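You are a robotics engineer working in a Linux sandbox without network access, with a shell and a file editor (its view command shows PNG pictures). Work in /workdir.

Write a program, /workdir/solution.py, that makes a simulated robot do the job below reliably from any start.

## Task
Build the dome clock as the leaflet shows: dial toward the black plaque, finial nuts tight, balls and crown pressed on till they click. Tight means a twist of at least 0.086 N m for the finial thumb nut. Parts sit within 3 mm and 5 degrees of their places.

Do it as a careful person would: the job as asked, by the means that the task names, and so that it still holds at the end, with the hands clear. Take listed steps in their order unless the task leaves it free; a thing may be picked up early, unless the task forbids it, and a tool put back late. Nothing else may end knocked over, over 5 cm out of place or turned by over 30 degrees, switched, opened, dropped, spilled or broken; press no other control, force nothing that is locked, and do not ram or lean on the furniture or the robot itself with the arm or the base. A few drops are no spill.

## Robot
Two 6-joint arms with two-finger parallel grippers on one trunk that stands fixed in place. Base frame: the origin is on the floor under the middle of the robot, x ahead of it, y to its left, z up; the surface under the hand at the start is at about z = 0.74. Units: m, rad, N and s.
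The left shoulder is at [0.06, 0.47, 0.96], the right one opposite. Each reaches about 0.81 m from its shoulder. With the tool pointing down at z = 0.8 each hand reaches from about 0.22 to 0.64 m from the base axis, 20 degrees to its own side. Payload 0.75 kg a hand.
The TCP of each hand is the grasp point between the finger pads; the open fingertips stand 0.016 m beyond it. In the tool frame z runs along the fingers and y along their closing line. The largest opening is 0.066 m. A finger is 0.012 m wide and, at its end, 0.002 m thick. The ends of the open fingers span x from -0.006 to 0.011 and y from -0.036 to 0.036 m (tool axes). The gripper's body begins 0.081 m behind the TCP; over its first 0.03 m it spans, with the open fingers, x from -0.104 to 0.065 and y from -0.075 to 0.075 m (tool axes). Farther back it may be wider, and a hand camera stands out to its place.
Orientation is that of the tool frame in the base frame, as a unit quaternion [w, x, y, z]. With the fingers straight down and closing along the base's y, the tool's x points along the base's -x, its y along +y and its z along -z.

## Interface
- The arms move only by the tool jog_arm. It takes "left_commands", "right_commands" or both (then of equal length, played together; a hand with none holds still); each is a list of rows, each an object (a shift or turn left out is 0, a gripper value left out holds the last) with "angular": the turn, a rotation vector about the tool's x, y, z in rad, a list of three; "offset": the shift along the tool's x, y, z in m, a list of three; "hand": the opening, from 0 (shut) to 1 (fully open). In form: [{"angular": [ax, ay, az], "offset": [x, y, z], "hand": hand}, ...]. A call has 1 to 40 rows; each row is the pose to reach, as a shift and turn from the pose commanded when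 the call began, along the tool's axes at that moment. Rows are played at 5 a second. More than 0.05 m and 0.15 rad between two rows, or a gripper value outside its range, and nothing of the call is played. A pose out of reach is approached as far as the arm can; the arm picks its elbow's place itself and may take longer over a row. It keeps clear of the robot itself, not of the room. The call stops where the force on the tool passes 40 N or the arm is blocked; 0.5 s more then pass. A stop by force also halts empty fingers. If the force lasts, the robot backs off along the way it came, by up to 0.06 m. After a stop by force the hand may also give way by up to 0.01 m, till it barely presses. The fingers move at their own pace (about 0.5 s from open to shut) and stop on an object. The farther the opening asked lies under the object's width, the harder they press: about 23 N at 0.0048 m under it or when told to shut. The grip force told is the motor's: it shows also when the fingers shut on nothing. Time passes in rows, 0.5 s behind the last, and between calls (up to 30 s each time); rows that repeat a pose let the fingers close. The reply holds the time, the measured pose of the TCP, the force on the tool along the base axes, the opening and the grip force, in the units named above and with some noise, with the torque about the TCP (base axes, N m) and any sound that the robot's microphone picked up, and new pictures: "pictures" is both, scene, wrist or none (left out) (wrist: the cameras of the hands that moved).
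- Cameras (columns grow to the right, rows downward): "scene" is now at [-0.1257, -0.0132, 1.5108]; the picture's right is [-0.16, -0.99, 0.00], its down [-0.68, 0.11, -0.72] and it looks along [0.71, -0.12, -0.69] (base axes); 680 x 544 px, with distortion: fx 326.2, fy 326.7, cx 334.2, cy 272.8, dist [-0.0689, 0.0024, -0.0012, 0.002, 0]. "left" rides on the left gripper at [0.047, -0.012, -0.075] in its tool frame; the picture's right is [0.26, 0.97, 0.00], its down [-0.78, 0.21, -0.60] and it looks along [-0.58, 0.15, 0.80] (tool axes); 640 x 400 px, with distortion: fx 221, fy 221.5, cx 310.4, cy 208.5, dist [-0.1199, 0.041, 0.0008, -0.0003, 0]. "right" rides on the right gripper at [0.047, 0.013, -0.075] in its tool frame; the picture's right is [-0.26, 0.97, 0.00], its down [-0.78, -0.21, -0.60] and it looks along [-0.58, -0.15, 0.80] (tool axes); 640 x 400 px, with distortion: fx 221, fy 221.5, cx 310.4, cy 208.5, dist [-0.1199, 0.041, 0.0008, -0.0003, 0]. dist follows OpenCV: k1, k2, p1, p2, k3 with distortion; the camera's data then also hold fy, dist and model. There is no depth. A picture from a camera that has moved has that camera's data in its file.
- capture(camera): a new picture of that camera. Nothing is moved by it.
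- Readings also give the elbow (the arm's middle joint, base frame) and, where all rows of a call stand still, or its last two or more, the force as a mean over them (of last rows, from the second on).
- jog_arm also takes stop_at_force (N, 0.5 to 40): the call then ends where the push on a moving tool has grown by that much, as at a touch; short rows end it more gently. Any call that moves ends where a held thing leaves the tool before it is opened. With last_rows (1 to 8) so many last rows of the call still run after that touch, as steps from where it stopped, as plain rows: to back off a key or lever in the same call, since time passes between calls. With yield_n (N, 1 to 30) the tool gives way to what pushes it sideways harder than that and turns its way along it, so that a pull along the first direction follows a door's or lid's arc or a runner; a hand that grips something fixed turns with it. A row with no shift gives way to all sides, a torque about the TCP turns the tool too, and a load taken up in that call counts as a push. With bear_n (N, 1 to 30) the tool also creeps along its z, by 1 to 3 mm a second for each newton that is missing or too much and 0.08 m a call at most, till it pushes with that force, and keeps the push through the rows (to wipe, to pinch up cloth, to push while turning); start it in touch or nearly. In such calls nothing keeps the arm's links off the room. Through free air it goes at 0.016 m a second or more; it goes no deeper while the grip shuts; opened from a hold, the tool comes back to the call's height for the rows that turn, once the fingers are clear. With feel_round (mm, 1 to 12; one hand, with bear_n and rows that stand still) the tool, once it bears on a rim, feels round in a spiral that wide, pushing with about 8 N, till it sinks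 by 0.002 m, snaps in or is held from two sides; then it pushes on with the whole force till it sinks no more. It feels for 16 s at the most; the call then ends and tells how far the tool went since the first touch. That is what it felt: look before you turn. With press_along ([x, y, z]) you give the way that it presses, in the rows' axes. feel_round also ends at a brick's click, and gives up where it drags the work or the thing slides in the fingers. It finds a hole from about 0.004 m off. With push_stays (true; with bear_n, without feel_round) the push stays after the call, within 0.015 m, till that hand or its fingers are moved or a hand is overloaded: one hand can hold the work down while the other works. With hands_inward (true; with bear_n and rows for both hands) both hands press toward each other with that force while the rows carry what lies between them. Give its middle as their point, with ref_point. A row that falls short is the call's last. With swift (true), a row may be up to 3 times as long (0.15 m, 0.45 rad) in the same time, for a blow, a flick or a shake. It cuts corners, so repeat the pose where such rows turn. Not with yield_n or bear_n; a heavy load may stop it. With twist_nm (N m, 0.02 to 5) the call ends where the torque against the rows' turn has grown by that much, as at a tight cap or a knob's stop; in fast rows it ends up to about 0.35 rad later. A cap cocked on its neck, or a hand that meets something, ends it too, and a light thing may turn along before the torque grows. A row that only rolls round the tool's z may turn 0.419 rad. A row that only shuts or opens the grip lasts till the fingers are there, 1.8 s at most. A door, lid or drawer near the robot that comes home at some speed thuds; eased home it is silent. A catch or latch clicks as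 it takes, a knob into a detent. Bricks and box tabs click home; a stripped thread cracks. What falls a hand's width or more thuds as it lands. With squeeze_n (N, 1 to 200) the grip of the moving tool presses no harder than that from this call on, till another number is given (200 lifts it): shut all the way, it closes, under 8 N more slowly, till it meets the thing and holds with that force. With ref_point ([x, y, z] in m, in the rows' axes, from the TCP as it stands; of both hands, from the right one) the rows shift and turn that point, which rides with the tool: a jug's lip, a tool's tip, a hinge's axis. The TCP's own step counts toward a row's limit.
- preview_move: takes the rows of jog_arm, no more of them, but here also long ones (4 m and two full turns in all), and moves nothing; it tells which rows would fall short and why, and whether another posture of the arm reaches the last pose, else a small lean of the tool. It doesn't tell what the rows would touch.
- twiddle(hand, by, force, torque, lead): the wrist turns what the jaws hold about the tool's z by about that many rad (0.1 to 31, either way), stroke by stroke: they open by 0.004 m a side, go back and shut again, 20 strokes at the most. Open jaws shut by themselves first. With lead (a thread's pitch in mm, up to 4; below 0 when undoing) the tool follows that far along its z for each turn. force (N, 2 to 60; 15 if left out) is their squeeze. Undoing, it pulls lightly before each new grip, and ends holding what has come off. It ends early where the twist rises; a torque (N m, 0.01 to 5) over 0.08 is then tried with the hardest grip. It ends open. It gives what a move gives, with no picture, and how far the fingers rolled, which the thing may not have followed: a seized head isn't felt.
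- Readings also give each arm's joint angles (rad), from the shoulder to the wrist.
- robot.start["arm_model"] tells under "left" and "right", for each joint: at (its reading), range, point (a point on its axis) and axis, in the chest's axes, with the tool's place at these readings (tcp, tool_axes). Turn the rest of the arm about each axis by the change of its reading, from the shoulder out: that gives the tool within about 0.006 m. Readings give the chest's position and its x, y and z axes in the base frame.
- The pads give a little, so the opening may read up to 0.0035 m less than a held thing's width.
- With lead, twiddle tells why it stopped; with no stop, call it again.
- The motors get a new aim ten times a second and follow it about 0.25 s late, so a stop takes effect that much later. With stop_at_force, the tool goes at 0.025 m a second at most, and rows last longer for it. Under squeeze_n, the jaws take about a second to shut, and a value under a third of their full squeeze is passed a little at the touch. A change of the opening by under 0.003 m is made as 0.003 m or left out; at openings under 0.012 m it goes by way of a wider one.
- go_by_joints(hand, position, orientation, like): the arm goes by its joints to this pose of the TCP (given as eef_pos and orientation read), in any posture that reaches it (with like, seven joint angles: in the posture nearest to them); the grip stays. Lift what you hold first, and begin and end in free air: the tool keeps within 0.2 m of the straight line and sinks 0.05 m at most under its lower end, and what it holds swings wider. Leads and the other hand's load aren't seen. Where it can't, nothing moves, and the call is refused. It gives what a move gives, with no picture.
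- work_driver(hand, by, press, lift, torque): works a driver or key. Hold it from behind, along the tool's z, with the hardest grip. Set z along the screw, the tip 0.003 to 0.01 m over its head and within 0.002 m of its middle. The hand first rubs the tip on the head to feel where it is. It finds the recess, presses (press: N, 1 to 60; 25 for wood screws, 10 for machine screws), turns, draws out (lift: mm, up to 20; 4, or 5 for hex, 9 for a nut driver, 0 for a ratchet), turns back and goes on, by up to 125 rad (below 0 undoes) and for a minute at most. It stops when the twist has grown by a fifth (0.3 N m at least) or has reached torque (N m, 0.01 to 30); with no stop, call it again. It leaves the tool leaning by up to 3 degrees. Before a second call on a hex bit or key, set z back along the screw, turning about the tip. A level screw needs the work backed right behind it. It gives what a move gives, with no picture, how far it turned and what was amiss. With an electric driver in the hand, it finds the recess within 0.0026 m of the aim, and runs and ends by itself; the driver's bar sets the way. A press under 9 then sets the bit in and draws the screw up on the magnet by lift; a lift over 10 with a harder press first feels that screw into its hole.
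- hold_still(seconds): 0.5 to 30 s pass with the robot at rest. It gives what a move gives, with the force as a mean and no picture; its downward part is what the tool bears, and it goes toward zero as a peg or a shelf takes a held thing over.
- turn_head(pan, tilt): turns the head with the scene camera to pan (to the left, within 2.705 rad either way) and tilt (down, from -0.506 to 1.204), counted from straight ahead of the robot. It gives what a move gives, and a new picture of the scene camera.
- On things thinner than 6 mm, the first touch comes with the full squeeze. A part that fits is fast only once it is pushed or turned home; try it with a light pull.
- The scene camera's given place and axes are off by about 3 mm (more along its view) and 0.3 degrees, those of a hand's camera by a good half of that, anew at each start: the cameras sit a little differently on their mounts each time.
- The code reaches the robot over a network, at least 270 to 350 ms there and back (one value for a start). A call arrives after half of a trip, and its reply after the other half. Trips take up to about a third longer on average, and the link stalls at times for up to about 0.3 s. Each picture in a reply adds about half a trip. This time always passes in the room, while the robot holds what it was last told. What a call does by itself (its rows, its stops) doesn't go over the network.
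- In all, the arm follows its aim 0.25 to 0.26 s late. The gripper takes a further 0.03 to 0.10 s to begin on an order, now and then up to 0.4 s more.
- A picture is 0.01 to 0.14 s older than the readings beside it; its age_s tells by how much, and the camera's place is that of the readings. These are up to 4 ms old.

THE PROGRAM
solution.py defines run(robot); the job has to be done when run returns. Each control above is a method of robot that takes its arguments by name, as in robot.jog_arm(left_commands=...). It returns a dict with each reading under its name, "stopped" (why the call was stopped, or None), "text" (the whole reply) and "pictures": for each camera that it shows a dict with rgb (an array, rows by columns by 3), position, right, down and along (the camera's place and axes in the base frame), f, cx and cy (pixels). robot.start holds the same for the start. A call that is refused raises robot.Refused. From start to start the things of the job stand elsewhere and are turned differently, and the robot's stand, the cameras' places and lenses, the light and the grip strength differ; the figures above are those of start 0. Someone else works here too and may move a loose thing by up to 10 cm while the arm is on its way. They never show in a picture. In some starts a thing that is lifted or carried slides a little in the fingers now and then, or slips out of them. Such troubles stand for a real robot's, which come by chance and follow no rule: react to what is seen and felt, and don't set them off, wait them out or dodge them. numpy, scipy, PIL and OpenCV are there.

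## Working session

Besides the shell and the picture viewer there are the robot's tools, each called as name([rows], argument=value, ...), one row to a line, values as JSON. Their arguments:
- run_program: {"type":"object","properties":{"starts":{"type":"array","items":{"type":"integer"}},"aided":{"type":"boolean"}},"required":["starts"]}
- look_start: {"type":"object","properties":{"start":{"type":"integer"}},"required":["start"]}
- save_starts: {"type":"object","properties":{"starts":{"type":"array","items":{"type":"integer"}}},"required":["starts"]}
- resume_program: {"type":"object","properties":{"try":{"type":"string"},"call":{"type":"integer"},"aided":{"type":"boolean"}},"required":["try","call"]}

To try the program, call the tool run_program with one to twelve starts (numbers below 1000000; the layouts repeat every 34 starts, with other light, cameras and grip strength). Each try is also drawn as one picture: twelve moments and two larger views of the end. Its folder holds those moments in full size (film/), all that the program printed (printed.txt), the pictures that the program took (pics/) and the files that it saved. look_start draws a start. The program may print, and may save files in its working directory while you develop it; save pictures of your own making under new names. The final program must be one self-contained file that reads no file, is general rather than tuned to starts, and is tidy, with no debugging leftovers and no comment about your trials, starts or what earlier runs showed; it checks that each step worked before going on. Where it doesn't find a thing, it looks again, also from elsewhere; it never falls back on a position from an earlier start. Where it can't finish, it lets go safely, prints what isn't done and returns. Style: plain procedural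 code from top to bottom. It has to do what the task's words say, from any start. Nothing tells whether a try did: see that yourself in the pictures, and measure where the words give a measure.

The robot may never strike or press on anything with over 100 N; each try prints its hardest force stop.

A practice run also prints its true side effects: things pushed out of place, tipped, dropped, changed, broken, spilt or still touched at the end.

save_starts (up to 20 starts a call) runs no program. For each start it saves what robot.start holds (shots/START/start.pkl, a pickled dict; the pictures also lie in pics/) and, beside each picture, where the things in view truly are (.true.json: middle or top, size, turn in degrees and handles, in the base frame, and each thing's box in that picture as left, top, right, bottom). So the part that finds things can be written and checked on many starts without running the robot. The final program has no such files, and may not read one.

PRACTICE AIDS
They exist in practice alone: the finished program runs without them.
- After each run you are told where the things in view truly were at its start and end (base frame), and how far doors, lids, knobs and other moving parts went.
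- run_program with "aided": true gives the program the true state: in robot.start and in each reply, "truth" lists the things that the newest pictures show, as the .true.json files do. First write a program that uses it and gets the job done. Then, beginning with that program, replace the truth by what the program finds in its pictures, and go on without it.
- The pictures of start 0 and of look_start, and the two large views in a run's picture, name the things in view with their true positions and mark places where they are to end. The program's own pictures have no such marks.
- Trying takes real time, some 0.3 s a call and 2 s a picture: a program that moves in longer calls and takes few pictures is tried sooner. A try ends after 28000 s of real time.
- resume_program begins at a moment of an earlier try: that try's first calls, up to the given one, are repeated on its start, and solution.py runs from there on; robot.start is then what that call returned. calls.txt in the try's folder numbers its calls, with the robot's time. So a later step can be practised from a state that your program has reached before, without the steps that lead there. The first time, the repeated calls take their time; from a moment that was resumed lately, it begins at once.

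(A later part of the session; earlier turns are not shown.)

```bash
cd /workdir; cat src/a_geometry.py src/b_arm.py src/c_parts.py
```

```text
"""Builds the dome clock: base, pendulum, balls, pillars, platform, nuts, movement, crown, dome."""
import cv2
import numpy as np
from scipy import ndimage
from scipy.optimize import linear_sum_assignment
from scipy.spatial import ConvexHull, KDTree
from scipy.spatial.transform import Rotation

TABLE = 0.74
MM = 0.001
DEG = np.pi / 180
UP = np.array([0.0, 0.0, 1.0])
HANDS = ("left", "right")

# ---------------------------------------------------------------- poses


def rot_x(a):
    c, s = np.cos(a), np.sin(a)
    return np.array([[1, 0, 0], [0, c, -s], [0, s, c]])


def rot_y(a):
    c, s = np.cos(a), np.sin(a)
    return np.array([[c, 0, s], [0, 1, 0], [-s, 0, c]])


def rot_z(a):
    c, s = np.cos(a), np.sin(a)
    return np.array([[c, -s, 0], [s, c, 0], [0, 0, 1]])


def rot_of(vector):
    return cv2.Rodrigues(np.array(vector, float))[0]


def vector_of(rot):
    return Rotation.from_matrix(rot).as_rotvec()


def unit(v):
    return v / np.maximum(np.linalg.norm(v, axis=-1, keepdims=True), 1e-12)


def norm(v):
    return float(np.dot(v, v)) ** 0.5


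def wrap(angle, period=2 * np.pi):
    return (angle + period / 2) % period - period / 2


def rot_between(a, b):
    """The shortest turn that takes direction a to direction b."""
    axis = np.cross(a, b)
    if norm(axis) < 1e-9:
        return np.eye(3) if a @ b > 0 else rot_of(np.pi * unit(np.cross(a, [0.6, 0.48, 0.64])))
    return rot_of(unit(axis) * np.arctan2(norm(axis), a @ b))


def pose_of(position=(0, 0, 0), rot=None):
    pose = np.eye(4)
    pose[:3, 3] = position
    if rot is not None:
        pose[:3, :3] = rot
    return pose


def inverse(pose):
    return pose_of(-pose[:3, :3].T @ pose[:3, 3], pose[:3, :3].T)


def carry(pose, points):
    return np.asarray(points, float) @ pose[:3, :3].T + pose[:3, 3]


def shifted(pose, shift):
    return pose_of(pose[:3, 3] + shift, pose[:3, :3])


def twisted(pose, twist):
    """The pose shifted by twist[:3] and turned about its own origin by twist[3:], in base axes."""
    return pose_of(pose[:3, 3] + twist[:3], rot_of(twist[3:]) @ pose[:3, :3])


def twist_between(a, b):
    return np.r_[b[:3, 3] - a[:3, 3], vector_of(b[:3, :3] @ a[:3, :3].T)]


def between(a, b, share):
    return twisted(a, twist_between(a, b) * share)


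def spun(pose, angle):
    return pose @ pose_of(rot=rot_z(angle))


def levelled(pose):
    return pose_of(pose[:3, 3], rot_between(pose[:3, 2], UP) @ pose[:3, :3])


def yaw_of(pose):
    return float(np.arctan2(pose[1, 0], pose[0, 0]))


def tilt_of(pose):
    return float(np.arccos(np.clip(pose[2, 2], -1, 1)))


def gap(a, b):
    """The level distance between two poses."""
    return norm(a[:2, 3] - b[:2, 3])


# ---------------------------------------------------------------- bodies made of convex pieces (sizes in mm)


def turned_piece(profile, at=(0, 0), sides=24):
    """Corners of a convex lathe shape; the profile lists (radius, height)."""
    a = np.arange(sides) * 2 * np.pi / sides
    grow = 2 / (1 + np.cos(np.pi / sides))
    return MM * np.vstack([np.c_[at[0] + grow * r * np.cos(a), at[1] + grow * r * np.sin(a), np.full(sides, z)]
                           for r, z in profile])


def box_piece(xs, ys, zs):
    return MM * np.array([[x, y, z] for x in xs for y in ys for z in zs], float)


def block_of(cloud):
    """A convex piece for clearance checks: its corners and the planes of its faces and of its bounding box."""
    hull = ConvexHull(cloud)
    box = np.c_[np.r_[np.eye(3), -np.eye(3)], np.r_[-cloud.max(0), cloud.min(0)]]
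    planes = np.vstack([hull.equations, box])
    distinct = np.unique(np.round(planes[:, :3] * 4), axis=0, return_index=True)[1]
    return {"corners": cloud[hull.vertices], "planes": planes[distinct], "low": cloud.min(0), "high": cloud.max(0)}


def body_of(*pieces):
    """Edges of the pieces, each with the normals of its two faces."""
    ends, normals, owner, corners = [], [], [], []
    for number, cloud in enumerate(pieces):
        hull = ConvexHull(cloud)
        face = np.repeat(np.arange(len(hull.simplices)), 3)
        other = hull.neighbors.ravel()
        pair = np.stack([np.roll(hull.simplices, -1, 1).ravel(), np.roll(hull.simplices, -2, 1).ravel()], 1)
        both = np.stack([hull.equations[face, :3], hull.equations[other, :3]], 1)
        keep = (face < other) & ((both[:, 0] * both[:, 1]).sum(1) < 1 - 1e-7)
        ends.append(cloud[pair[keep]])
        normals.append(both[keep])
        owner.append(np.full(keep.sum(), number))
        corners.append(cloud[hull.vertices])
    every = np.vstack(corners)
    middle = (every.min(0) + every.max(0)) / 2
    return {"ends": np.vstack(ends), "normals": np.vstack(normals), "owner": np.concatenate(owner),
            "corners": corners, "middle": middle, "radius": float(np.linalg.norm(every - middle, axis=1).max())}


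def sight_planes(body, eye):
    """The edges that outline each piece as seen from the eye, and the planes through them and the eye."""
    facing = np.einsum("ekj,ej->ek", body["normals"], eye - body["ends"][:, 0]) > 0
    rim = facing[:, 0] != facing[:, 1]
    ends, owner = body["ends"][rim], body["owner"][rim]
    planes = unit(np.cross(ends[:, 0] - eye, ends[:, 1] - eye))
    inner = np.array([c.mean(0) for c in body["corners"]])[owner]
    planes *= -np.sign((planes * (inner - eye)).sum(1))[:, None]
    return ends, planes, owner


def angle_outside(rays, planes, owner):
    """For each ray and piece, the angle by which the ray misses the piece (below 0: it hits)."""
    return np.maximum.reduceat(rays @ planes.T, np.flatnonzero(np.diff(owner, prepend=-1)), axis=1)


def outline(body, eye, step, margin):
    """Points along the body's outline, 'step' rad apart, with the edge's direction and the way out."""
    ends, planes, owner = sight_planes(body, eye)
    length = np.linalg.norm(unit(ends[:, 1] - eye) - unit(ends[:, 0] - eye), axis=1)
    total = np.cumsum(length)
    at = np.arange(step / 2, total[-1], step)
    edge = np.searchsorted(total, at)
    along = ends[edge, 1] - ends[edge, 0]
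    points = ends[edge, 1] - along * ((total[edge] - at) / length[edge])[:, None]
    free = angle_outside(unit(points - eye) + planes[edge] * margin, planes, owner).min(1) > 0.7 * margin
    return points[free], unit(along[free]), planes[edge][free]


# ---------------------------------------------------------------- the arms' kinematics

SHOULDER = {"left": np.array([0.06, 0.47, 0.96]), "right": np.array([0.06, -0.47, 0.96])}
MIRROR = {"left": -1.0, "right": 1.0}
UPPER_ARM = np.array([0.06, 0.0, 0.3])
FOREARM = 0.3
HAND_LENGTH = 0.2
JOINT_LOW = np.array([-3.054, -1.815, 0.035, -3.054, -1.832, -3.054])
JOINT_HIGH = np.array([3.054, 1.221, 3.106, 3.054, 2.199, 3.054])
MOUNT = {"left": pose_of([0.0469, -0.0127, -0.0748], rot_of([-0.5436, -0.4188, 1.2633])),
         "right": pose_of([0.0471, 0.0121, -0.0755], rot_of([-0.4476, -0.5821, 1.7585]))}

# What calibration finds for an arm: six joint offsets, the shoulder's shift (3) and lean (2), and the
# camera's shift and turn on its mount (6). For the scene camera: its shift and turn.
ARM_SPREAD = np.array([0.009] * 3 + [0.05] * 3 + [0.004] * 3 + [0.008] * 2 + [0.002] * 3 + [0.0035] * 3)
ERROR_SPREAD = {"left": ARM_SPREAD, "right": ARM_SPREAD, "scene": np.array([0.004] * 3 + [0.006] * 3)}
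ERRORS = {name: np.zeros(len(spread)) for name, spread in ERROR_SPREAD.items()}


def links(hand, q):
    """The tool's pose, and a point and the axis of each joint."""
    s, shoulder = MIRROR[hand], SHOULDER[hand]
    waist = rot_z(s * q[0])
    upper = waist @ rot_y(q[1])
    fore = upper @ rot_y(q[2])
    rolled = fore @ rot_z(s * q[3])
    tool = rolled @ rot_y(q[4]) @ rot_z(s * q[5])
    elbow = shoulder + upper @ UPPER_ARM
    wrist = elbow + FOREARM * fore[:, 2]
    return (pose_of(wrist + HAND_LENGTH * tool[:, 2], tool),
            np.array([shoulder, shoulder, elbow, wrist, wrist, wrist]),
            np.array([s * UP, waist[:, 1], waist[:, 1], s * fore[:, 2], rolled[:, 1], s * tool[:, 2]]))


def tool_at(hand, q):
    return links(hand, q)[0]


def joints_for(hand, pose, near=None):
    """Joint angles (elbow up) for a tool pose, or None; of the two wrist postures the one nearer to 'near'."""
    s = MIRROR[hand]
    w = pose[:3, 3] - HAND_LENGTH * pose[:3, 2] - SHOULDER[hand]
    upper = norm(UPPER_ARM)
    cosine = (w @ w - upper ** 2 - FOREARM ** 2) / (2 * upper * FOREARM)
    if abs(cosine) > 1:
        return None
    bend, crook, heading = np.arccos(cosine), np.arctan2(UPPER_ARM[0], UPPER_ARM[2]), np.arctan2(w[1], w[0])
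    lift = np.arctan2(np.hypot(w[0], w[1]), w[2]) - np.arctan2(FOREARM * np.sin(bend), upper + FOREARM * cosine) - crook
    m = (rot_z(heading) @ rot_y(lift + bend + crook)).T @ pose[:3, :3]
    q = np.array([s * heading, lift, bend + crook, s * np.arctan2(m[1, 2], m[0, 2]),
                  np.arccos(np.clip(m[2, 2], -1, 1)), s * np.arctan2(m[2, 1], -m[2, 0])])
    flipped = np.r_[q[:3], wrap(q[3] + np.pi), -q[4], wrap(q[5] + np.pi)]
    roll = 0.0 if near is None else near[3]
    return q if abs(q[3] - roll) <= abs(flipped[3] - roll) else flipped


def read_joints(reply, hand):
    return np.array(reply[hand + "_joint angles"])[[0, 1, 3, 4, 5, 6]]


def read_pose(reply, hand):
    w, x, y, z = reply[hand + "_orientation"]
    return pose_of(reply[hand + "_eef_pos"], Rotation.from_quat([x, y, z, w]).as_matrix())


def shoulder_error(hand):
    shoulder = pose_of(SHOULDER[hand])
    return twisted(shoulder, np.r_[ERRORS[hand][6:11], 0]) @ inverse(shoulder)


def true_tool(hand, q):
    """Where the tool truly is when the joints read q."""
    return shoulder_error(hand) @ tool_at(hand, q + ERRORS[hand][:6])


def true_pose(hand, q, read):
    """The same, with the finer digits of the pose that was read."""
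    return true_tool(hand, q) @ inverse(tool_at(hand, q)) @ read


def true_joints(hand, pose, near=None):
    """The joint readings at which the tool truly has that pose, or None."""
    q = joints_for(hand, inverse(shoulder_error(hand)) @ pose, near)
    return None if q is None else q - ERRORS[hand][:6]


# ---------------------------------------------------------------- the parts (origin: the middle of the underside)

ROD = 49.0
ROD_TOP = 113.0
DECK = 27.7
SOCKET_TOP = 39.5
PIN_CIRCLE = 25.0


def finger_pieces(side):
    tip = [[x, side * y, 16] for x in (0, 9.5) for y in (-0.5, 2.5)]
    root = [[x, side * y, z] for x, z in ((-22, -56), (15, -42)) for y in (6, 27)]
    bulge = [[x, side * y, z] for x, z in ((16, -38), (28, -47), (28, -57), (22, -62), (-20, -62)) for y in (6.5, 27.5)]
    return [MM * np.array(tip + root, float), MM * np.array(bulge, float),
            box_piece((-14, 19), (side * 7, side * 27), (-82, -58))]


def pendulum_pieces():
    pieces = [turned_piece([(3.6, 0), (3.6, 14)], sides=12), turned_piece([(8, 14), (8, 19), (3.2, 22.5)], sides=16),
              turned_piece([(3.1, 22), (3.1, 46)], sides=12), turned_piece([(5.5, 46), (5.5, 64)], sides=16)]
    arm = [box_piece((0, PIN_CIRCLE), (-3.3, 3.3), (14.3, 17.3)), turned_piece([(6, 14), (6, 17.3)], (PIN_CIRCLE, 0), 16),
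           turned_piece([(1.9, 17), (1.9, 24)], (PIN_CIRCLE, 0), 8)]
    return pieces + [piece @ rot_z((45 + 90 * k) * DEG).T for k in range(4) for piece in arm]


def pair_of_pins(radius, low, high, spacing):
    return [turned_piece([(radius, low), (radius, high)], (side * spacing, 0), 12) for side in (-1, 1)]


def skin_of(pieces):
    """Points all over the pieces' faces, closer together on small pieces."""
    clouds = []
    for cloud in pieces:
        spacing = np.clip(np.ptp(cloud, axis=0).min() / 8, 0.002, 0.007)
        spacing = max(spacing, np.sort(np.ptp(cloud, axis=0))[1] / 30)
        points = []
        for triangle in cloud[ConvexHull(cloud).simplices]:
            count = int(np.linalg.norm(triangle - np.roll(triangle, 1, 0), axis=1).max() / spacing) + 1
            a, b = np.triu_indices(count + 1)
            points.append(np.c_[a, b - a, count - b] / count @ triangle)
        points = np.vstack(points)
        clouds.append(points[np.unique(np.round(points / spacing), axis=0, return_index=True)[1]])
    return np.vstack(clouds)


def kind_of(features, hidden=(), turns=0):
    """A kind of thing: the bodies whose edges show (with their colour), further solid pieces, and its symmetry."""
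    pieces = [piece for body, _ in features for piece in body] + list(hidden)
    return {"features": [(body_of(*body), stuff) for body, stuff in features], "solid": body_of(*pieces),
            "skin": skin_of(pieces), "hull": block_of(np.vstack(pieces)), "turns": turns}


DISC = [turned_piece([(77, 0), (77, 12.5), (72, 19.5)], sides=64), turned_piece([(62, 19), (62, 25), (60, DECK)], sides=64)]
PLAQUE = box_piece((-19.5, 19.5), (-78.7, -74), (2, 13))
DIAL = turned_piece([(31, 14), (31, 18.4)], sides=48) @ rot_x(90 * DEG).T + [0, 0, 35.5 * MM]
KINDS = {
    "base": kind_of([(DISC, "brass"), (pair_of_pins(2, ROD_TOP - 14, ROD_TOP, ROD), "pale")],
                    [PLAQUE, turned_piece([(8.7, DECK), (8.7, SOCKET_TOP)])] + pair_of_pins(2, DECK, ROD_TOP, ROD), turns=1),
    "pendulum": kind_of([(pendulum_pieces(), "brass")], turns=4),
    "ball": kind_of([([turned_piece([(10.3 * np.cos(a), 8.4 + 10.3 * np.sin(a)) for a in np.linspace(-0.95, 1.45, 12)])],
                      "brass")]),
    "pillar": kind_of([([turned_piece([(6.7, 0), (6.7, 70)]), turned_piece([(8.5, 0), (8.5, 4.5)]),
                         turned_piece([(8.5, 65.5), (8.5, 70)])], "brass")]),
    "platform": kind_of([([box_piece((-58, 58), (-14.3, 14.3), (0, 3))], "brass"), (pair_of_pins(2.5, 3, 13, 14), "pale")],
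                        turns=2),
    "nut": kind_of([([turned_piece([(8, 0), (8, 13.5), (4, 16.3)]),
                      turned_piece([(4, 16.3), (5.2, 19.3), (5.2, 20.6), (1, 28)], sides=16)], "brass")]),
    "movement": kind_of([([box_piece((-24, 24), (-14, 14), (0, 60.5)), DIAL, turned_piece([(7.2, 60), (7.2, 72)])], "brass")],
                        turns=1),
    "crown": kind_of([([turned_piece([(2.5, 0), (2.5, 9)], sides=12), turned_piece([(5.6, 8.6), (5.6, 9.6), (3.8, 11.4)], sides=16),
                        turned_piece([(3.8, 11.4), (8.4, 15.3), (8.4, 24.7), (2.3, 26.8)]),
                        turned_piece([(2.3, 26.8), (2.9, 30.5), (0.4, 34)], sides=12)], "brass")]),
    "dome": kind_of([([turned_piece([(12, 209), (12, 220), (10, 222)]), turned_piece([(6.5, 201), (6.5, 209)]),
                       turned_piece([(14, 198), (14, 199.5), (7, 203)])], "brass")],
                    [turned_piece([(67, 0)] + [(67 * np.cos(a), 132 + 67 * np.sin(a)) for a in np.linspace(0, 1.4, 7)])]),
    "board": kind_of([([box_piece((-115, 115), (-85, 85), (0, 8))], "wood")],
                     [box_piece((x - 4, x + 4), (33, 82), (8, 20)) for x in (-85, -15)]
                     + [turned_piece([(2, 8), (2, 15)], (x, -60), 8) for x in (-85, -28, 28)]
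                     + [turned_piece([(11, 8), (11, 22)], (59, 33), 12)], turns=1),
    "block": kind_of([([box_piece((-25, 25), (-25, 25), (0, 18.6))], "wood")], turns=4),
}
FINGER = {side: body_of(*finger_pieces(side)) for side in (-1, 1)}
PALM = [block_of(box_piece((-34, 30), (-76, 76), (-112, -81))), block_of(box_piece((0, 66), (-38, 38), (-125, -69))),
        block_of(box_piece((-105, 0), (-45, 45), (-165, -81))), block_of(box_piece((-45, 45), (-55, 55), (-230, -110)))]
HAND_BOX = box_piece((-105, 66), (-76, 76), (-230, 16))
FINGER_BLOCKS = {side: [block_of(piece) for piece in finger_pieces(side)] for side in (-1, 1)}


def outer_body(kind):
    return KINDS[kind]["features"][0][0]
```

```bash
cd /workdir; cat src/d_vision.py src/e_world.py
```

```text
# ---------------------------------------------------------------- pictures

COLOUR_GAIN = {camera: np.ones(3, np.float32) for camera in ERRORS}


def view_of(reply, camera):
    """A picture with its camera's data and the colour maps that the fits work on."""
    picture = reply["pictures"][camera]
    u, _, vt = np.linalg.svd(np.array([picture["right"], picture["down"], picture["along"]], float).T)
    view = {"camera": camera, "read": pose_of(picture["position"], u @ vt), "dist": np.array(picture["dist"], float),
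            "focal": np.array([picture["f"], picture["fy"]]), "centre": np.array([picture["cx"], picture["cy"]])}
    rgb = picture["rgb"].astype(np.float32)
    view["covered"] = np.zeros(rgb.shape[:2], np.uint8)
    if camera != "scene":
        view["joints"] = read_joints(reply, camera)
        view["read"] = pose_of(reply[camera + "_eef_pos"], u @ vt @ MOUNT[camera][:3, :3].T)
        view["opening"] = reply[camera + "_gripper_width"]
    locate(view)
    add_colour_maps(view, rgb)
    return view


def camera_pose(view):
    camera = view["camera"]
    if camera == "scene":
        return twisted(view["read"], ERRORS["scene"])
    return true_pose(camera, view["joints"], view["read"]) @ twisted(MOUNT[camera], ERRORS[camera][11:])


def locate(view):
    """Sets the view's camera pose, and what the fingers hide, by the present calibration."""
    view["pose"] = camera_pose(view)
    if view["camera"] != "scene":
        view["tool"] = true_pose(view["camera"], view["joints"], view["read"])
        fingers = np.zeros_like(view["covered"])
        for side in (-1, 1):
            paint(view, FINGER[side], view["tool"] @ pose_of([0, side * view["opening"] / 2, 0]), fingers)
        view["covered"] = cv2.dilate(fingers, np.ones((7, 7), np.uint8))


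def add_colour_maps(view, rgb):
    """Balances the colours on the green table top, then tells brass, wood and table apart."""
    soft = cv2.GaussianBlur(rgb, (0, 0), 0.7)
    red, green, blue = soft[::4, ::4].transpose(2, 0, 1)
    felt = (green > 1.1 * red) & (green > 1.03 * blue) & (blue > 0.6 * green) & (green > 35)
    if felt.mean() > 0.08:
        gain = np.array([0.8, 1.0, 0.79]) / np.median(soft[::4, ::4][felt] / green[felt][:, None], axis=0)
        COLOUR_GAIN[view["camera"]] = np.clip(gain, 0.8, 1.25).astype(np.float32)
    red, green, blue = (soft * COLOUR_GAIN[view["camera"]]).transpose(2, 0, 1)
    top = np.maximum(red, green)
    blueness = (blue + 3) / (top + 3)
    view["rgb"] = rgb * COLOUR_GAIN[view["camera"]]
    view["table"] = ((green > 1.1 * red) & (blueness > 0.62) & (blueness < 0.95)).astype(np.float32)
    view["wood"] = ((red > 1.18 * green) & (blueness > 0.42) & (blueness < 0.68) & (red > 45)).astype(np.float32)
    span = int(np.clip(0.017 * view["focal"][0] / (view["pose"][2, 3] - TABLE), 6, 40))
    woody = cv2.dilate((cv2.blur(view["wood"], (span, span)) > 0.85).astype(np.uint8), np.ones((2 * span + 3,) * 2, np.uint8))
    deep = np.clip((0.50 - blueness) / 0.1, 0, 1) * (top > 22)
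    glint = (green > 150) & (red < 1.2 * green) & (red > green) & (green - blue > 50)
    warm = np.clip((red / (green + 1) - 0.96) / 0.1, 0, 1) * (blueness < 0.7) * (top > 35) * (woody == 0)
    view["brass"] = np.maximum(np.maximum(deep, warm), glint).astype(np.float32)


def pixels_of(view, points):
    """Where points of the base frame fall in the picture."""
    local = carry(inverse(view["pose"]), points)
    depth = np.maximum(local[..., 2], 0.3 * np.hypot(local[..., 0], local[..., 1]) + 1e-6)
    x, y = local[..., 0] / depth, local[..., 1] / depth
    k1, k2, p1, p2, k3 = view["dist"]
    r2 = x * x + y * y
    capped = np.minimum(r2, 3.5)
    scale = 1 + capped * (k1 + capped * (k2 + capped * k3))
    return view["centre"] + view["focal"] * np.stack([x * scale + 2 * p1 * x * y + p2 * (r2 + 2 * x * x),
                                                      y * scale + p1 * (r2 + 2 * y * y) + 2 * p2 * x * y], -1)


def rays_of(view, pixels):
    """The directions in the base frame that pixels look along."""
    seen = (np.asarray(pixels, float) - view["centre"]) / view["focal"]
    k1, k2, p1, p2, k3 = view["dist"]
    x, y = seen[..., 0], seen[..., 1]
    for _ in range(12):
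        r2 = x * x + y * y
        scale = 1 + r2 * (k1 + r2 * (k2 + r2 * k3))
        x, y = ((seen[..., 0] - 2 * p1 * x * y - p2 * (r2 + 2 * x * x)) / scale,
                (seen[..., 1] - p1 * (r2 + 2 * y * y) - 2 * p2 * x * y) / scale)
    return unit(np.stack([x, y, np.ones_like(x)], -1) @ view["pose"][:3, :3].T)


def points_at_height(view, pixels, height):
    rays, eye = rays_of(view, pixels), view["pose"][:3, 3]
    return eye + rays * ((height - eye[2]) / np.minimum(rays[..., 2], -0.02))[..., None]


def paint(view, body, pose, canvas, origin=(0, 0), zoom=1):
    """Fills the body's silhouette into the canvas, whose top left pixel is the picture's pixel 'origin'."""
    ends, _, owner = sight_planes(body, carry(inverse(pose), view["pose"][:3, 3]))
    share = np.linspace(0, 1, 2 if body["radius"] < 0.04 else 6)[:, None]
    points = ends[:, None, 0] * (1 - share) + ends[:, None, 1] * share
    pixels = np.clip((pixels_of(view, carry(pose, points)) - origin + 0.5) * zoom - 0.5, -4000, 4000)
    for number in np.unique(owner):
        ring = pixels[owner == number].reshape(-1, 2)
        offsets = ring - ring.mean(0)
        ring = ring[np.argsort(np.arctan2(offsets[:, 1], offsets[:, 0]))]
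        cv2.fillPoly(canvas, [np.round(ring * 16).astype(np.int32)], 1, shift=4)
    return canvas


def sample(image, pixels):
    pixels = np.asarray(pixels, np.float32)
    return cv2.remap(image, pixels[..., 0], pixels[..., 1], cv2.INTER_LINEAR, borderMode=cv2.BORDER_REPLICATE)


def in_picture(view, pixels, border=3):
    return ((pixels >= border) & (pixels <= np.array(view["covered"].shape[::-1]) - 1 - border)).all(-1)


def in_sight(view, pixels, border=3):
    rows, columns = view["covered"].shape
    x, y = np.round(pixels[..., 0]).astype(int), np.round(pixels[..., 1]).astype(int)
    return in_picture(view, pixels, border) & (view["covered"][np.clip(y, 0, rows - 1), np.clip(x, 0, columns - 1)] == 0)


# ---------------------------------------------------------------- fitting a body to the edges in a picture


def edge_offsets(view, pixels, normals, stuff, reach):
    """How far out along the normals the picture's edge lies (pixels), and where one was found at all."""
    steps = np.arange(-reach - 3, reach + 3.01, 0.5)
    line = pixels[:, None] + normals[:, None] * steps[:, None]
    rgb = sample(view["rgb"], line)
    red, green, blue = rgb[..., 0], rgb[..., 1], rgb[..., 2]
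    if stuff in ("brass", "wood"):
        share = ndimage.uniform_filter1d(sample(view[stuff], line), 3, axis=1)
        jump = share[:, 2:-10] - share[:, 10:-2]
        level = 0.22 * red - blue if stuff == "brass" else red - green
        fall = level[:, :-2] - level[:, 2:]
        if stuff == "brass":
            fall = np.where(green[:, :-2] + red[:, :-2] > 1.5 * (green[:, 2:] + red[:, 2:]), np.abs(fall), fall)
        fall = fall[:, 4:-4]
        score = (jump > 0.45) * fall[:, 1:-1] / (fall.max(1, keepdims=True).clip(4, None))
        least = 3.0
    else:
        change = rgb[:, :-2] - rgb[:, 2:]
        fall = {"any": np.linalg.norm(change, axis=2) / 1.5, "dark": -change.mean(2), "pale": change[..., 2]}[stuff][:, 4:-4]
        score = np.sqrt(np.clip(fall[:, 1:-1] / fall.max(1, keepdims=True).clip(3, None), 0, 1))
        least = 3.5 if stuff == "any" else 2.0
    peak = (fall[:, 1:-1] >= fall[:, :-2]) & (fall[:, 1:-1] >= fall[:, 2:]) & (fall[:, 1:-1] > least)
    score = peak * np.minimum(score, 0.7) * (1 - 0.6 * np.abs(steps[6:-6]) / reach)
    best, rows = score.argmax(1), np.arange(len(pixels))
    before, here, after = fall[rows, best], fall[rows, best + 1], fall[rows, best + 2]
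    offsets = steps[6:-6][best] + 0.25 * (after - before) / np.maximum(2 * here - before - after, 1e-3)
    found = (score[rows, best] > 0.1) & in_sight(view, pixels + normals * np.clip(offsets, -reach, reach)[:, None])
    return np.where(found, offsets, 0.0), found


def edge_terms(view, body, pose, stuff, reach):
    """Misfits along the outline (pixels), their slopes by a twist of the pose, and the count of points in sight."""
    eye = carry(inverse(pose), view["pose"][:3, 3])
    pixel = 1 / view["focal"][0]
    size = body["radius"] / max(norm(body["middle"] - eye), 0.02) / pixel
    points, along, outward = outline(body, eye, np.clip(size / 25, 1.0, 3.0) * pixel, 1.2 * pixel)
    points, along, outward = carry(pose, points), along @ pose[:3, :3].T, outward @ pose[:3, :3].T
    pixels = pixels_of(view, points)
    seen = in_sight(view, pixels)
    if not seen.any():
        return np.zeros(0), np.zeros((0, 6)), 0, np.zeros((0, 2))
    points, along, outward, pixels = points[seen], along[seen], outward[seen], pixels[seen]
    slope = (pixels_of(view, points[:, None] + 1e-5 * np.eye(3)) - pixels[:, None]) / 1e-5
    tangent = unit(np.einsum("nk,nkj->nj", along, slope))
    normals = np.c_[tangent[:, 1], -tangent[:, 0]]
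    normals *= np.sign((normals * np.einsum("nk,nkj->nj", outward, slope)).sum(1))[:, None]
    offsets, found = edge_offsets(view, pixels, normals, stuff, reach)
    push = np.einsum("nkj,nj->nk", slope, normals)
    slopes = np.c_[push, np.cross(points - pose[:3, 3], push)]
    return offsets[found], slopes[found], len(points), (pixels + normals * offsets[:, None])[found]


def edge_weights(misfits, reach):
    """Weights that discount stray edges; neighbouring points share their errors, hence the wide spread."""
    return 1 / (1 + (misfits / max(0.6, reach / 4)) ** 2) ** 2 / max(0.7, reach / 3) ** 2


def fit(view, features, pose, spread, reaches=(6, 4, 3, 2, 2)):
    """The pose that suits the picture's edges best, starting from one that is good to 'spread' (or that covariance).

    Also tells the share of the visible outline that lies on edges, the count of such points, and the
    information and pull that the edges alone put on a twist of the pose. Blur and gloss make outlines
    look a little fatter or thinner, so that is fitted along as a seventh unknown.
    """
    first, prior = pose, np.zeros((7, 7))
    prior[:6, :6] = np.diag(1 / np.maximum(spread, 1e-6) ** 2) if np.ndim(spread) == 1 else np.linalg.inv(spread)
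    prior[6, 6] = 1 / 0.35 ** 2
    for reach in reaches:
        terms = [edge_terms(view, body, pose, stuff, reach) for body, stuff in features]
        misfits, slopes = np.concatenate([t[0] for t in terms]), np.vstack([t[1] for t in terms])
        slopes = np.c_[slopes, np.ones(len(slopes))]
        step, drift = np.zeros(7), np.r_[twist_between(first, pose), 0]
        for soften in (2, 1, 1):
            weighted = slopes.T * edge_weights(misfits - slopes @ step, reach * soften) * min(1, 120 / max(len(misfits), 1))
            step = np.linalg.solve(weighted @ slopes + prior, weighted @ misfits - prior @ drift)
        pose = twisted(pose, step[:6])
    good = int((np.abs(misfits - slopes @ step) < 1.0).sum())
    whole, pull = weighted @ slopes, weighted @ (misfits - slopes[:, :6] @ step[:6])
    by_swell = whole[:6, 6] / (whole[6, 6] + prior[6, 6])
    return {"pose": pose, "share": good / max(sum(t[2] for t in terms), 1), "count": good,
            "information": whole[:6, :6] - np.outer(by_swell, whole[6, :6]), "pull": pull[:6] - by_swell * pull[6]}


def match(view, body, stuff, pose, within):
    """Shifts the body level by up to 'within' (m) to where its silhouette best covers the stuff: score and pose."""
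    middle = carry(pose, body["middle"])
    centre = pixels_of(view, middle)
    scale = np.linalg.norm(pixels_of(view, middle + 1e-3 * np.eye(3)) - centre, axis=1).max() / 1e-3
    if not in_picture(view, centre, -0.4 * body["radius"] * scale):
        return -1.0, pose
    zoom = min(1.0, 24 / (body["radius"] * scale))
    half, slack = int(1.5 * body["radius"] * scale * zoom) + 4, int(within * scale * zoom) + 1
    origin = centre - half / zoom + 0.5 / zoom - 0.5
    inner = paint(view, body, pose, np.zeros((2 * half, 2 * half), np.uint8), origin, zoom)
    width = 2 * int(np.clip(0.25 * body["radius"] * scale * zoom, 2, 6)) + 1
    ring = cv2.dilate(inner, cv2.getStructuringElement(cv2.MORPH_ELLIPSE, (width, width))) - inner
    steps = (np.arange(2 * (half + slack)) - slack + 0.5) / zoom - 0.5
    pixels = origin + np.stack(np.meshgrid(steps, steps), -1)
    visible = in_sight(view, pixels, 0).astype(np.float32)
    shown = sample(view[stuff], pixels) * visible
    hit, area, spill, rim = [cv2.matchTemplate(image, shape.astype(np.float32), cv2.TM_CCORR)
                             for shape in (inner, ring) for image in (shown, visible)]
    score = hit / np.maximum(area, 0.55 * inner.sum() + 1) - spill / np.maximum(rim, 0.3 * ring.sum() + 1)
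    row, column = np.unravel_index(score.argmax(), score.shape)
    moved = points_at_height(view, centre + (np.array([column, row]) - slack) / zoom, middle[2])
    return float(score.max()), shifted(pose, moved - middle)


# ---------------------------------------------------------------- what is where, and the calibration

# Things by name. Each is "loose" on the table, "built" onto a host, "watched" (built, and measured anew), or in a hand.
THINGS = {}
STAYS = []  # each time a thing rested somewhere: its pose, the guess before, and its sightings
DOUBT = {"errors": None}
VIEW_NOISE = np.diag([0.00025] * 3 + [0.001] * 3) ** 2


def kind_named(name):
    return name.split()[0]


def doubt_of(shift, turn=0.002, tilt=0.002, height=0.0003):
    return np.array([shift, shift, height, tilt, tilt, turn])


def put(name, pose, spread):
    """Notes that a thing has come to rest at about this pose."""
    stay = {"pose": pose, "guess": pose, "prior": np.diag(1 / np.square(spread)), "sightings": []}
    STAYS.append(stay)
    thing = THINGS.setdefault(name, {"name": name, "kind": kind_named(name)})
    thing.update(stay=stay, where="loose", features=KINDS[thing["kind"]]["features"])
    return thing


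def put_disc(pose, shift):
    """Notes that the base has moved, and that only its round disc can be fitted till its turn is found again."""
    put("base", pose, doubt_of(shift))["features"] = KINDS["base"]["features"][:1]


def turn_known():
    return len(THINGS["base"]["features"]) > 1


def place_of(thing):
    if thing["where"] in HANDS:
        return tool_now(thing["where"]) @ thing["in_hand"]
    if thing["where"] == "built":
        return place_of(THINGS[thing["host"]]) @ thing["mount"]
    return thing["stay"]["pose"]


def fasten(thing, host, pose):
    thing.update(where="built", host=host, mount=inverse(place_of(THINGS[host])) @ pose)


def riders(name):
    return [thing for thing in THINGS.values() if thing["where"] == "built" and thing["host"] == name]


def watch(name, spread):
    """Starts to measure the base, or a part on it with what that carries, anew."""
    thing = put(name, place_of(THINGS[name]), spread)
    if name != "base":
        pieces = [carry(rider["mount"], piece) for rider in riders(name) for piece in outer_body(rider["kind"])["corners"]]
        body = body_of(*outer_body(thing["kind"])["corners"], *pieces)
        thing.update(where="watched", features=[(body, "any")] + thing["features"][1:])
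    return thing


def error_slopes(view, point):
    """How a pose at this point, fixed to the view's camera, moves with each of the calibration's unknowns."""
    camera, eye = view["camera"], camera_pose(view)[:3, 3]

    def turns(axes, origins):
        return np.c_[np.cross(axes, point - origins), axes]

    def shifts(axes):
        return np.c_[axes, np.zeros((3, 3))]

    if camera == "scene":
        rows, first = [shifts(np.eye(3)), turns(np.eye(3), eye)], 2 * len(ARM_SPREAD)
    else:
        tool, origins, axes = links(camera, view["joints"] + ERRORS[camera][:6])
        rows = [turns(axes, origins), shifts(np.eye(3)), turns(np.eye(3)[:2], SHOULDER[camera]),
                shifts(tool[:3, :3].T), turns(tool[:3, :3].T, eye)]
        first = HANDS.index(camera) * len(ARM_SPREAD)
    rows = np.vstack(rows)
    slopes = np.zeros((6, 2 * len(ARM_SPREAD) + 6))
    slopes[:, first:first + len(rows)] = rows.T
    return slopes


def add_sighting(thing, view, found):
    soften = np.linalg.inv(np.eye(6) + found["information"] @ VIEW_NOISE * (9 if view["camera"] == "scene" else 1))
    sighting = {key: view.get(key) for key in ("camera", "joints", "read")}
    sighting.update(relative=inverse(view["pose"]) @ found["pose"], information=soften @ found["information"],
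                    pull=soften @ found["pull"])
    thing["stay"]["sightings"].append(sighting)


def stay_terms(stay):
    """The normal equations of a stay's sightings; the unknowns are a twist of its pose, then the calibration."""
    count = 6 + 2 * len(ARM_SPREAD) + 6
    normal, pull = np.zeros((count, count)), np.zeros(count)
    normal[:6, :6], pull[:6] = stay["prior"], stay["prior"] @ twist_between(stay["pose"], stay["guess"])
    for sighting in stay["sightings"]:
        seen = camera_pose(sighting) @ sighting["relative"]
        off = twist_between(seen, stay["pose"])
        slopes = np.c_[np.eye(6), -error_slopes(sighting, seen[:3, 3])]
        strain = sighting["pull"] - sighting["information"] @ off
        weight = 1.0
        if sighting.get("tried"):
            weight = 1 / (1 + strain @ np.linalg.solve(sighting["information"] + np.diag([1e4] * 3 + [10] * 3), strain) / 30)
        sighting["tried"] = True
        normal += weight * slopes.T @ sighting["information"] @ slopes
        pull += weight * slopes.T @ strain
    return normal, pull


def calibrate(rounds=2):
    """Fits the arms' and cameras' errors and all resting poses to all sightings so far."""
    spread = np.concatenate(list(ERROR_SPREAD.values()))
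    current = [thing["stay"] for thing in THINGS.values()]
    STAYS[:] = [stay for stay in STAYS if len(stay["sightings"]) > 1 or any(stay is other for other in current)]
    for _ in range(rounds):
        errors = np.concatenate(list(ERRORS.values()))
        normal, pull = np.diag(1 / spread ** 2), -errors / spread ** 2
        for stay in STAYS:
            own, own_pull = stay_terms(stay)
            stay["doubt"] = np.linalg.inv(own[:6, :6])
            stay["follows"], stay["step"] = -stay["doubt"] @ own[:6, 6:], stay["doubt"] @ own_pull[:6]
            normal += own[6:, 6:] + own[6:, :6] @ stay["follows"]
            pull += own_pull[6:] - own[6:, :6] @ stay["step"]
        DOUBT["errors"] = np.linalg.inv(normal)
        step = DOUBT["errors"] @ pull
        for name, part in zip(ERRORS, np.split(errors + step, [len(ARM_SPREAD), 2 * len(ARM_SPREAD)])):
            ERRORS[name] = part
        for stay in STAYS:
            stay["pose"] = twisted(stay["pose"], stay["step"] + stay["follows"] @ step)


def doubt_in_view(thing, view):
    """The covariance of the thing's pose as this view's camera would see it."""
    stay = thing["stay"]
    if "doubt" not in stay:
        calibrate(1)
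    slopes = stay["follows"] - error_slopes(view, stay["pose"][:3, 3])
    return stay["doubt"] + slopes @ DOUBT["errors"] @ slopes.T + 4 * VIEW_NOISE


def without_others(view, name=None):
    """The view with the other brass things counted as covered; for a part on the base, only what the hands hold."""
    others, watched = np.zeros_like(view["covered"]), name in THINGS and THINGS[name]["where"] == "watched"
    for thing in THINGS.values():
        if thing["name"] != name and thing["kind"] not in ("board", "block") and (thing["where"] in HANDS or not watched):
            body, pose = outer_body(thing["kind"]), place_of(thing)
            if thing["where"] == view["camera"]:
                pose = view["tool"] @ thing["in_hand"]
            middle = carry(inverse(view["pose"]) @ pose, body["middle"])
            if middle[2] > 0.3 * norm(middle):
                paint(view, body, pose, others)
    return dict(view, covered=view["covered"] | cv2.dilate(others, np.ones((5, 5), np.uint8)))


def pixel_doubt(view, point, covariance):
    """How many pixels a point with this covariance may be off."""
    slope = (pixels_of(view, point + 1e-4 * np.eye(3)) - pixels_of(view, point)) / 1e-4
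    return float(np.sqrt(np.linalg.eigvalsh(slope.T @ covariance @ slope)[-1]))


def measure(thing, view):
    """Fits a resting thing in the view, by its silhouette first where its place is in doubt. None if it doesn't show well."""
    pose, (body, stuff) = thing["stay"]["pose"], thing["features"][0]
    middle = carry(inverse(view["pose"]) @ pose, body["middle"])
    if middle[2] < 0.45 * norm(middle):
        return None
    covariance, view = doubt_in_view(thing, view), without_others(view, thing["name"])
    doubt = pixel_doubt(view, pose[:3, 3], covariance[:3, :3])
    if doubt > 1.5 and stuff != "any":
        score, pose = match(view, body, stuff, pose, 3 * np.sqrt(np.trace(covariance[:3, :3])))
        if score < 0.45:
            return None
    size = body["radius"] / norm(middle) * view["focal"][0]
    reaches = [reach for reach in (12, 8, 5, 3) if reach < max(3.5, min(size / 3.5, 3 * doubt + 3))]
    found = fit(view, thing["features"], pose, covariance, reaches + [2, 2])
    return found if found["share"] > (0.6 if stuff == "any" else 0.45) and found["count"] >= 12 else None


def notice(view, names=None):
    """Adds a sighting for each resting thing that shows where it is expected, the large ones first."""
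    seen = []
    locate(view)
    for thing in sorted(THINGS.values(), key=lambda thing: -outer_body(thing["kind"])["radius"]):
        if thing["where"] in ("loose", "watched") and (names is None or thing["name"] in names):
            found = measure(thing, view)
            if found:
                add_sighting(thing, view, found)
                seen.append(thing["name"])
                if len(seen) == 1 and norm(twist_between(thing["stay"]["pose"], found["pose"])[:3]) > 0.002:
                    calibrate()
                    locate(view)
    calibrate()
    locate(view)
    return seen


def votes(views, points, stuff="brass"):
    """For each point, how many of the views show the stuff there, and how many show the point at all."""
    shown = seen = 0
    for view in views:
        pixels = pixels_of(view, points)
        sight = in_sight(view, pixels)
        shown, seen = shown + sample(view[stuff], pixels) * sight, seen + sight
    return shown, seen


def gone(thing, view):
    """True if the view has a clear sight of the thing's place, and hardly any of it is there."""
    body, stuff = thing["features"][0]
    points = carry(place_of(thing), np.vstack([(corners + corners.mean(0)) / 2 for corners in body["corners"]]))
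    shown, seen = votes([without_others(view, thing["name"])], points[None], stuff)
    return seen.mean() > 0.8 and shown.sum() < 0.15 * seen.sum()
```

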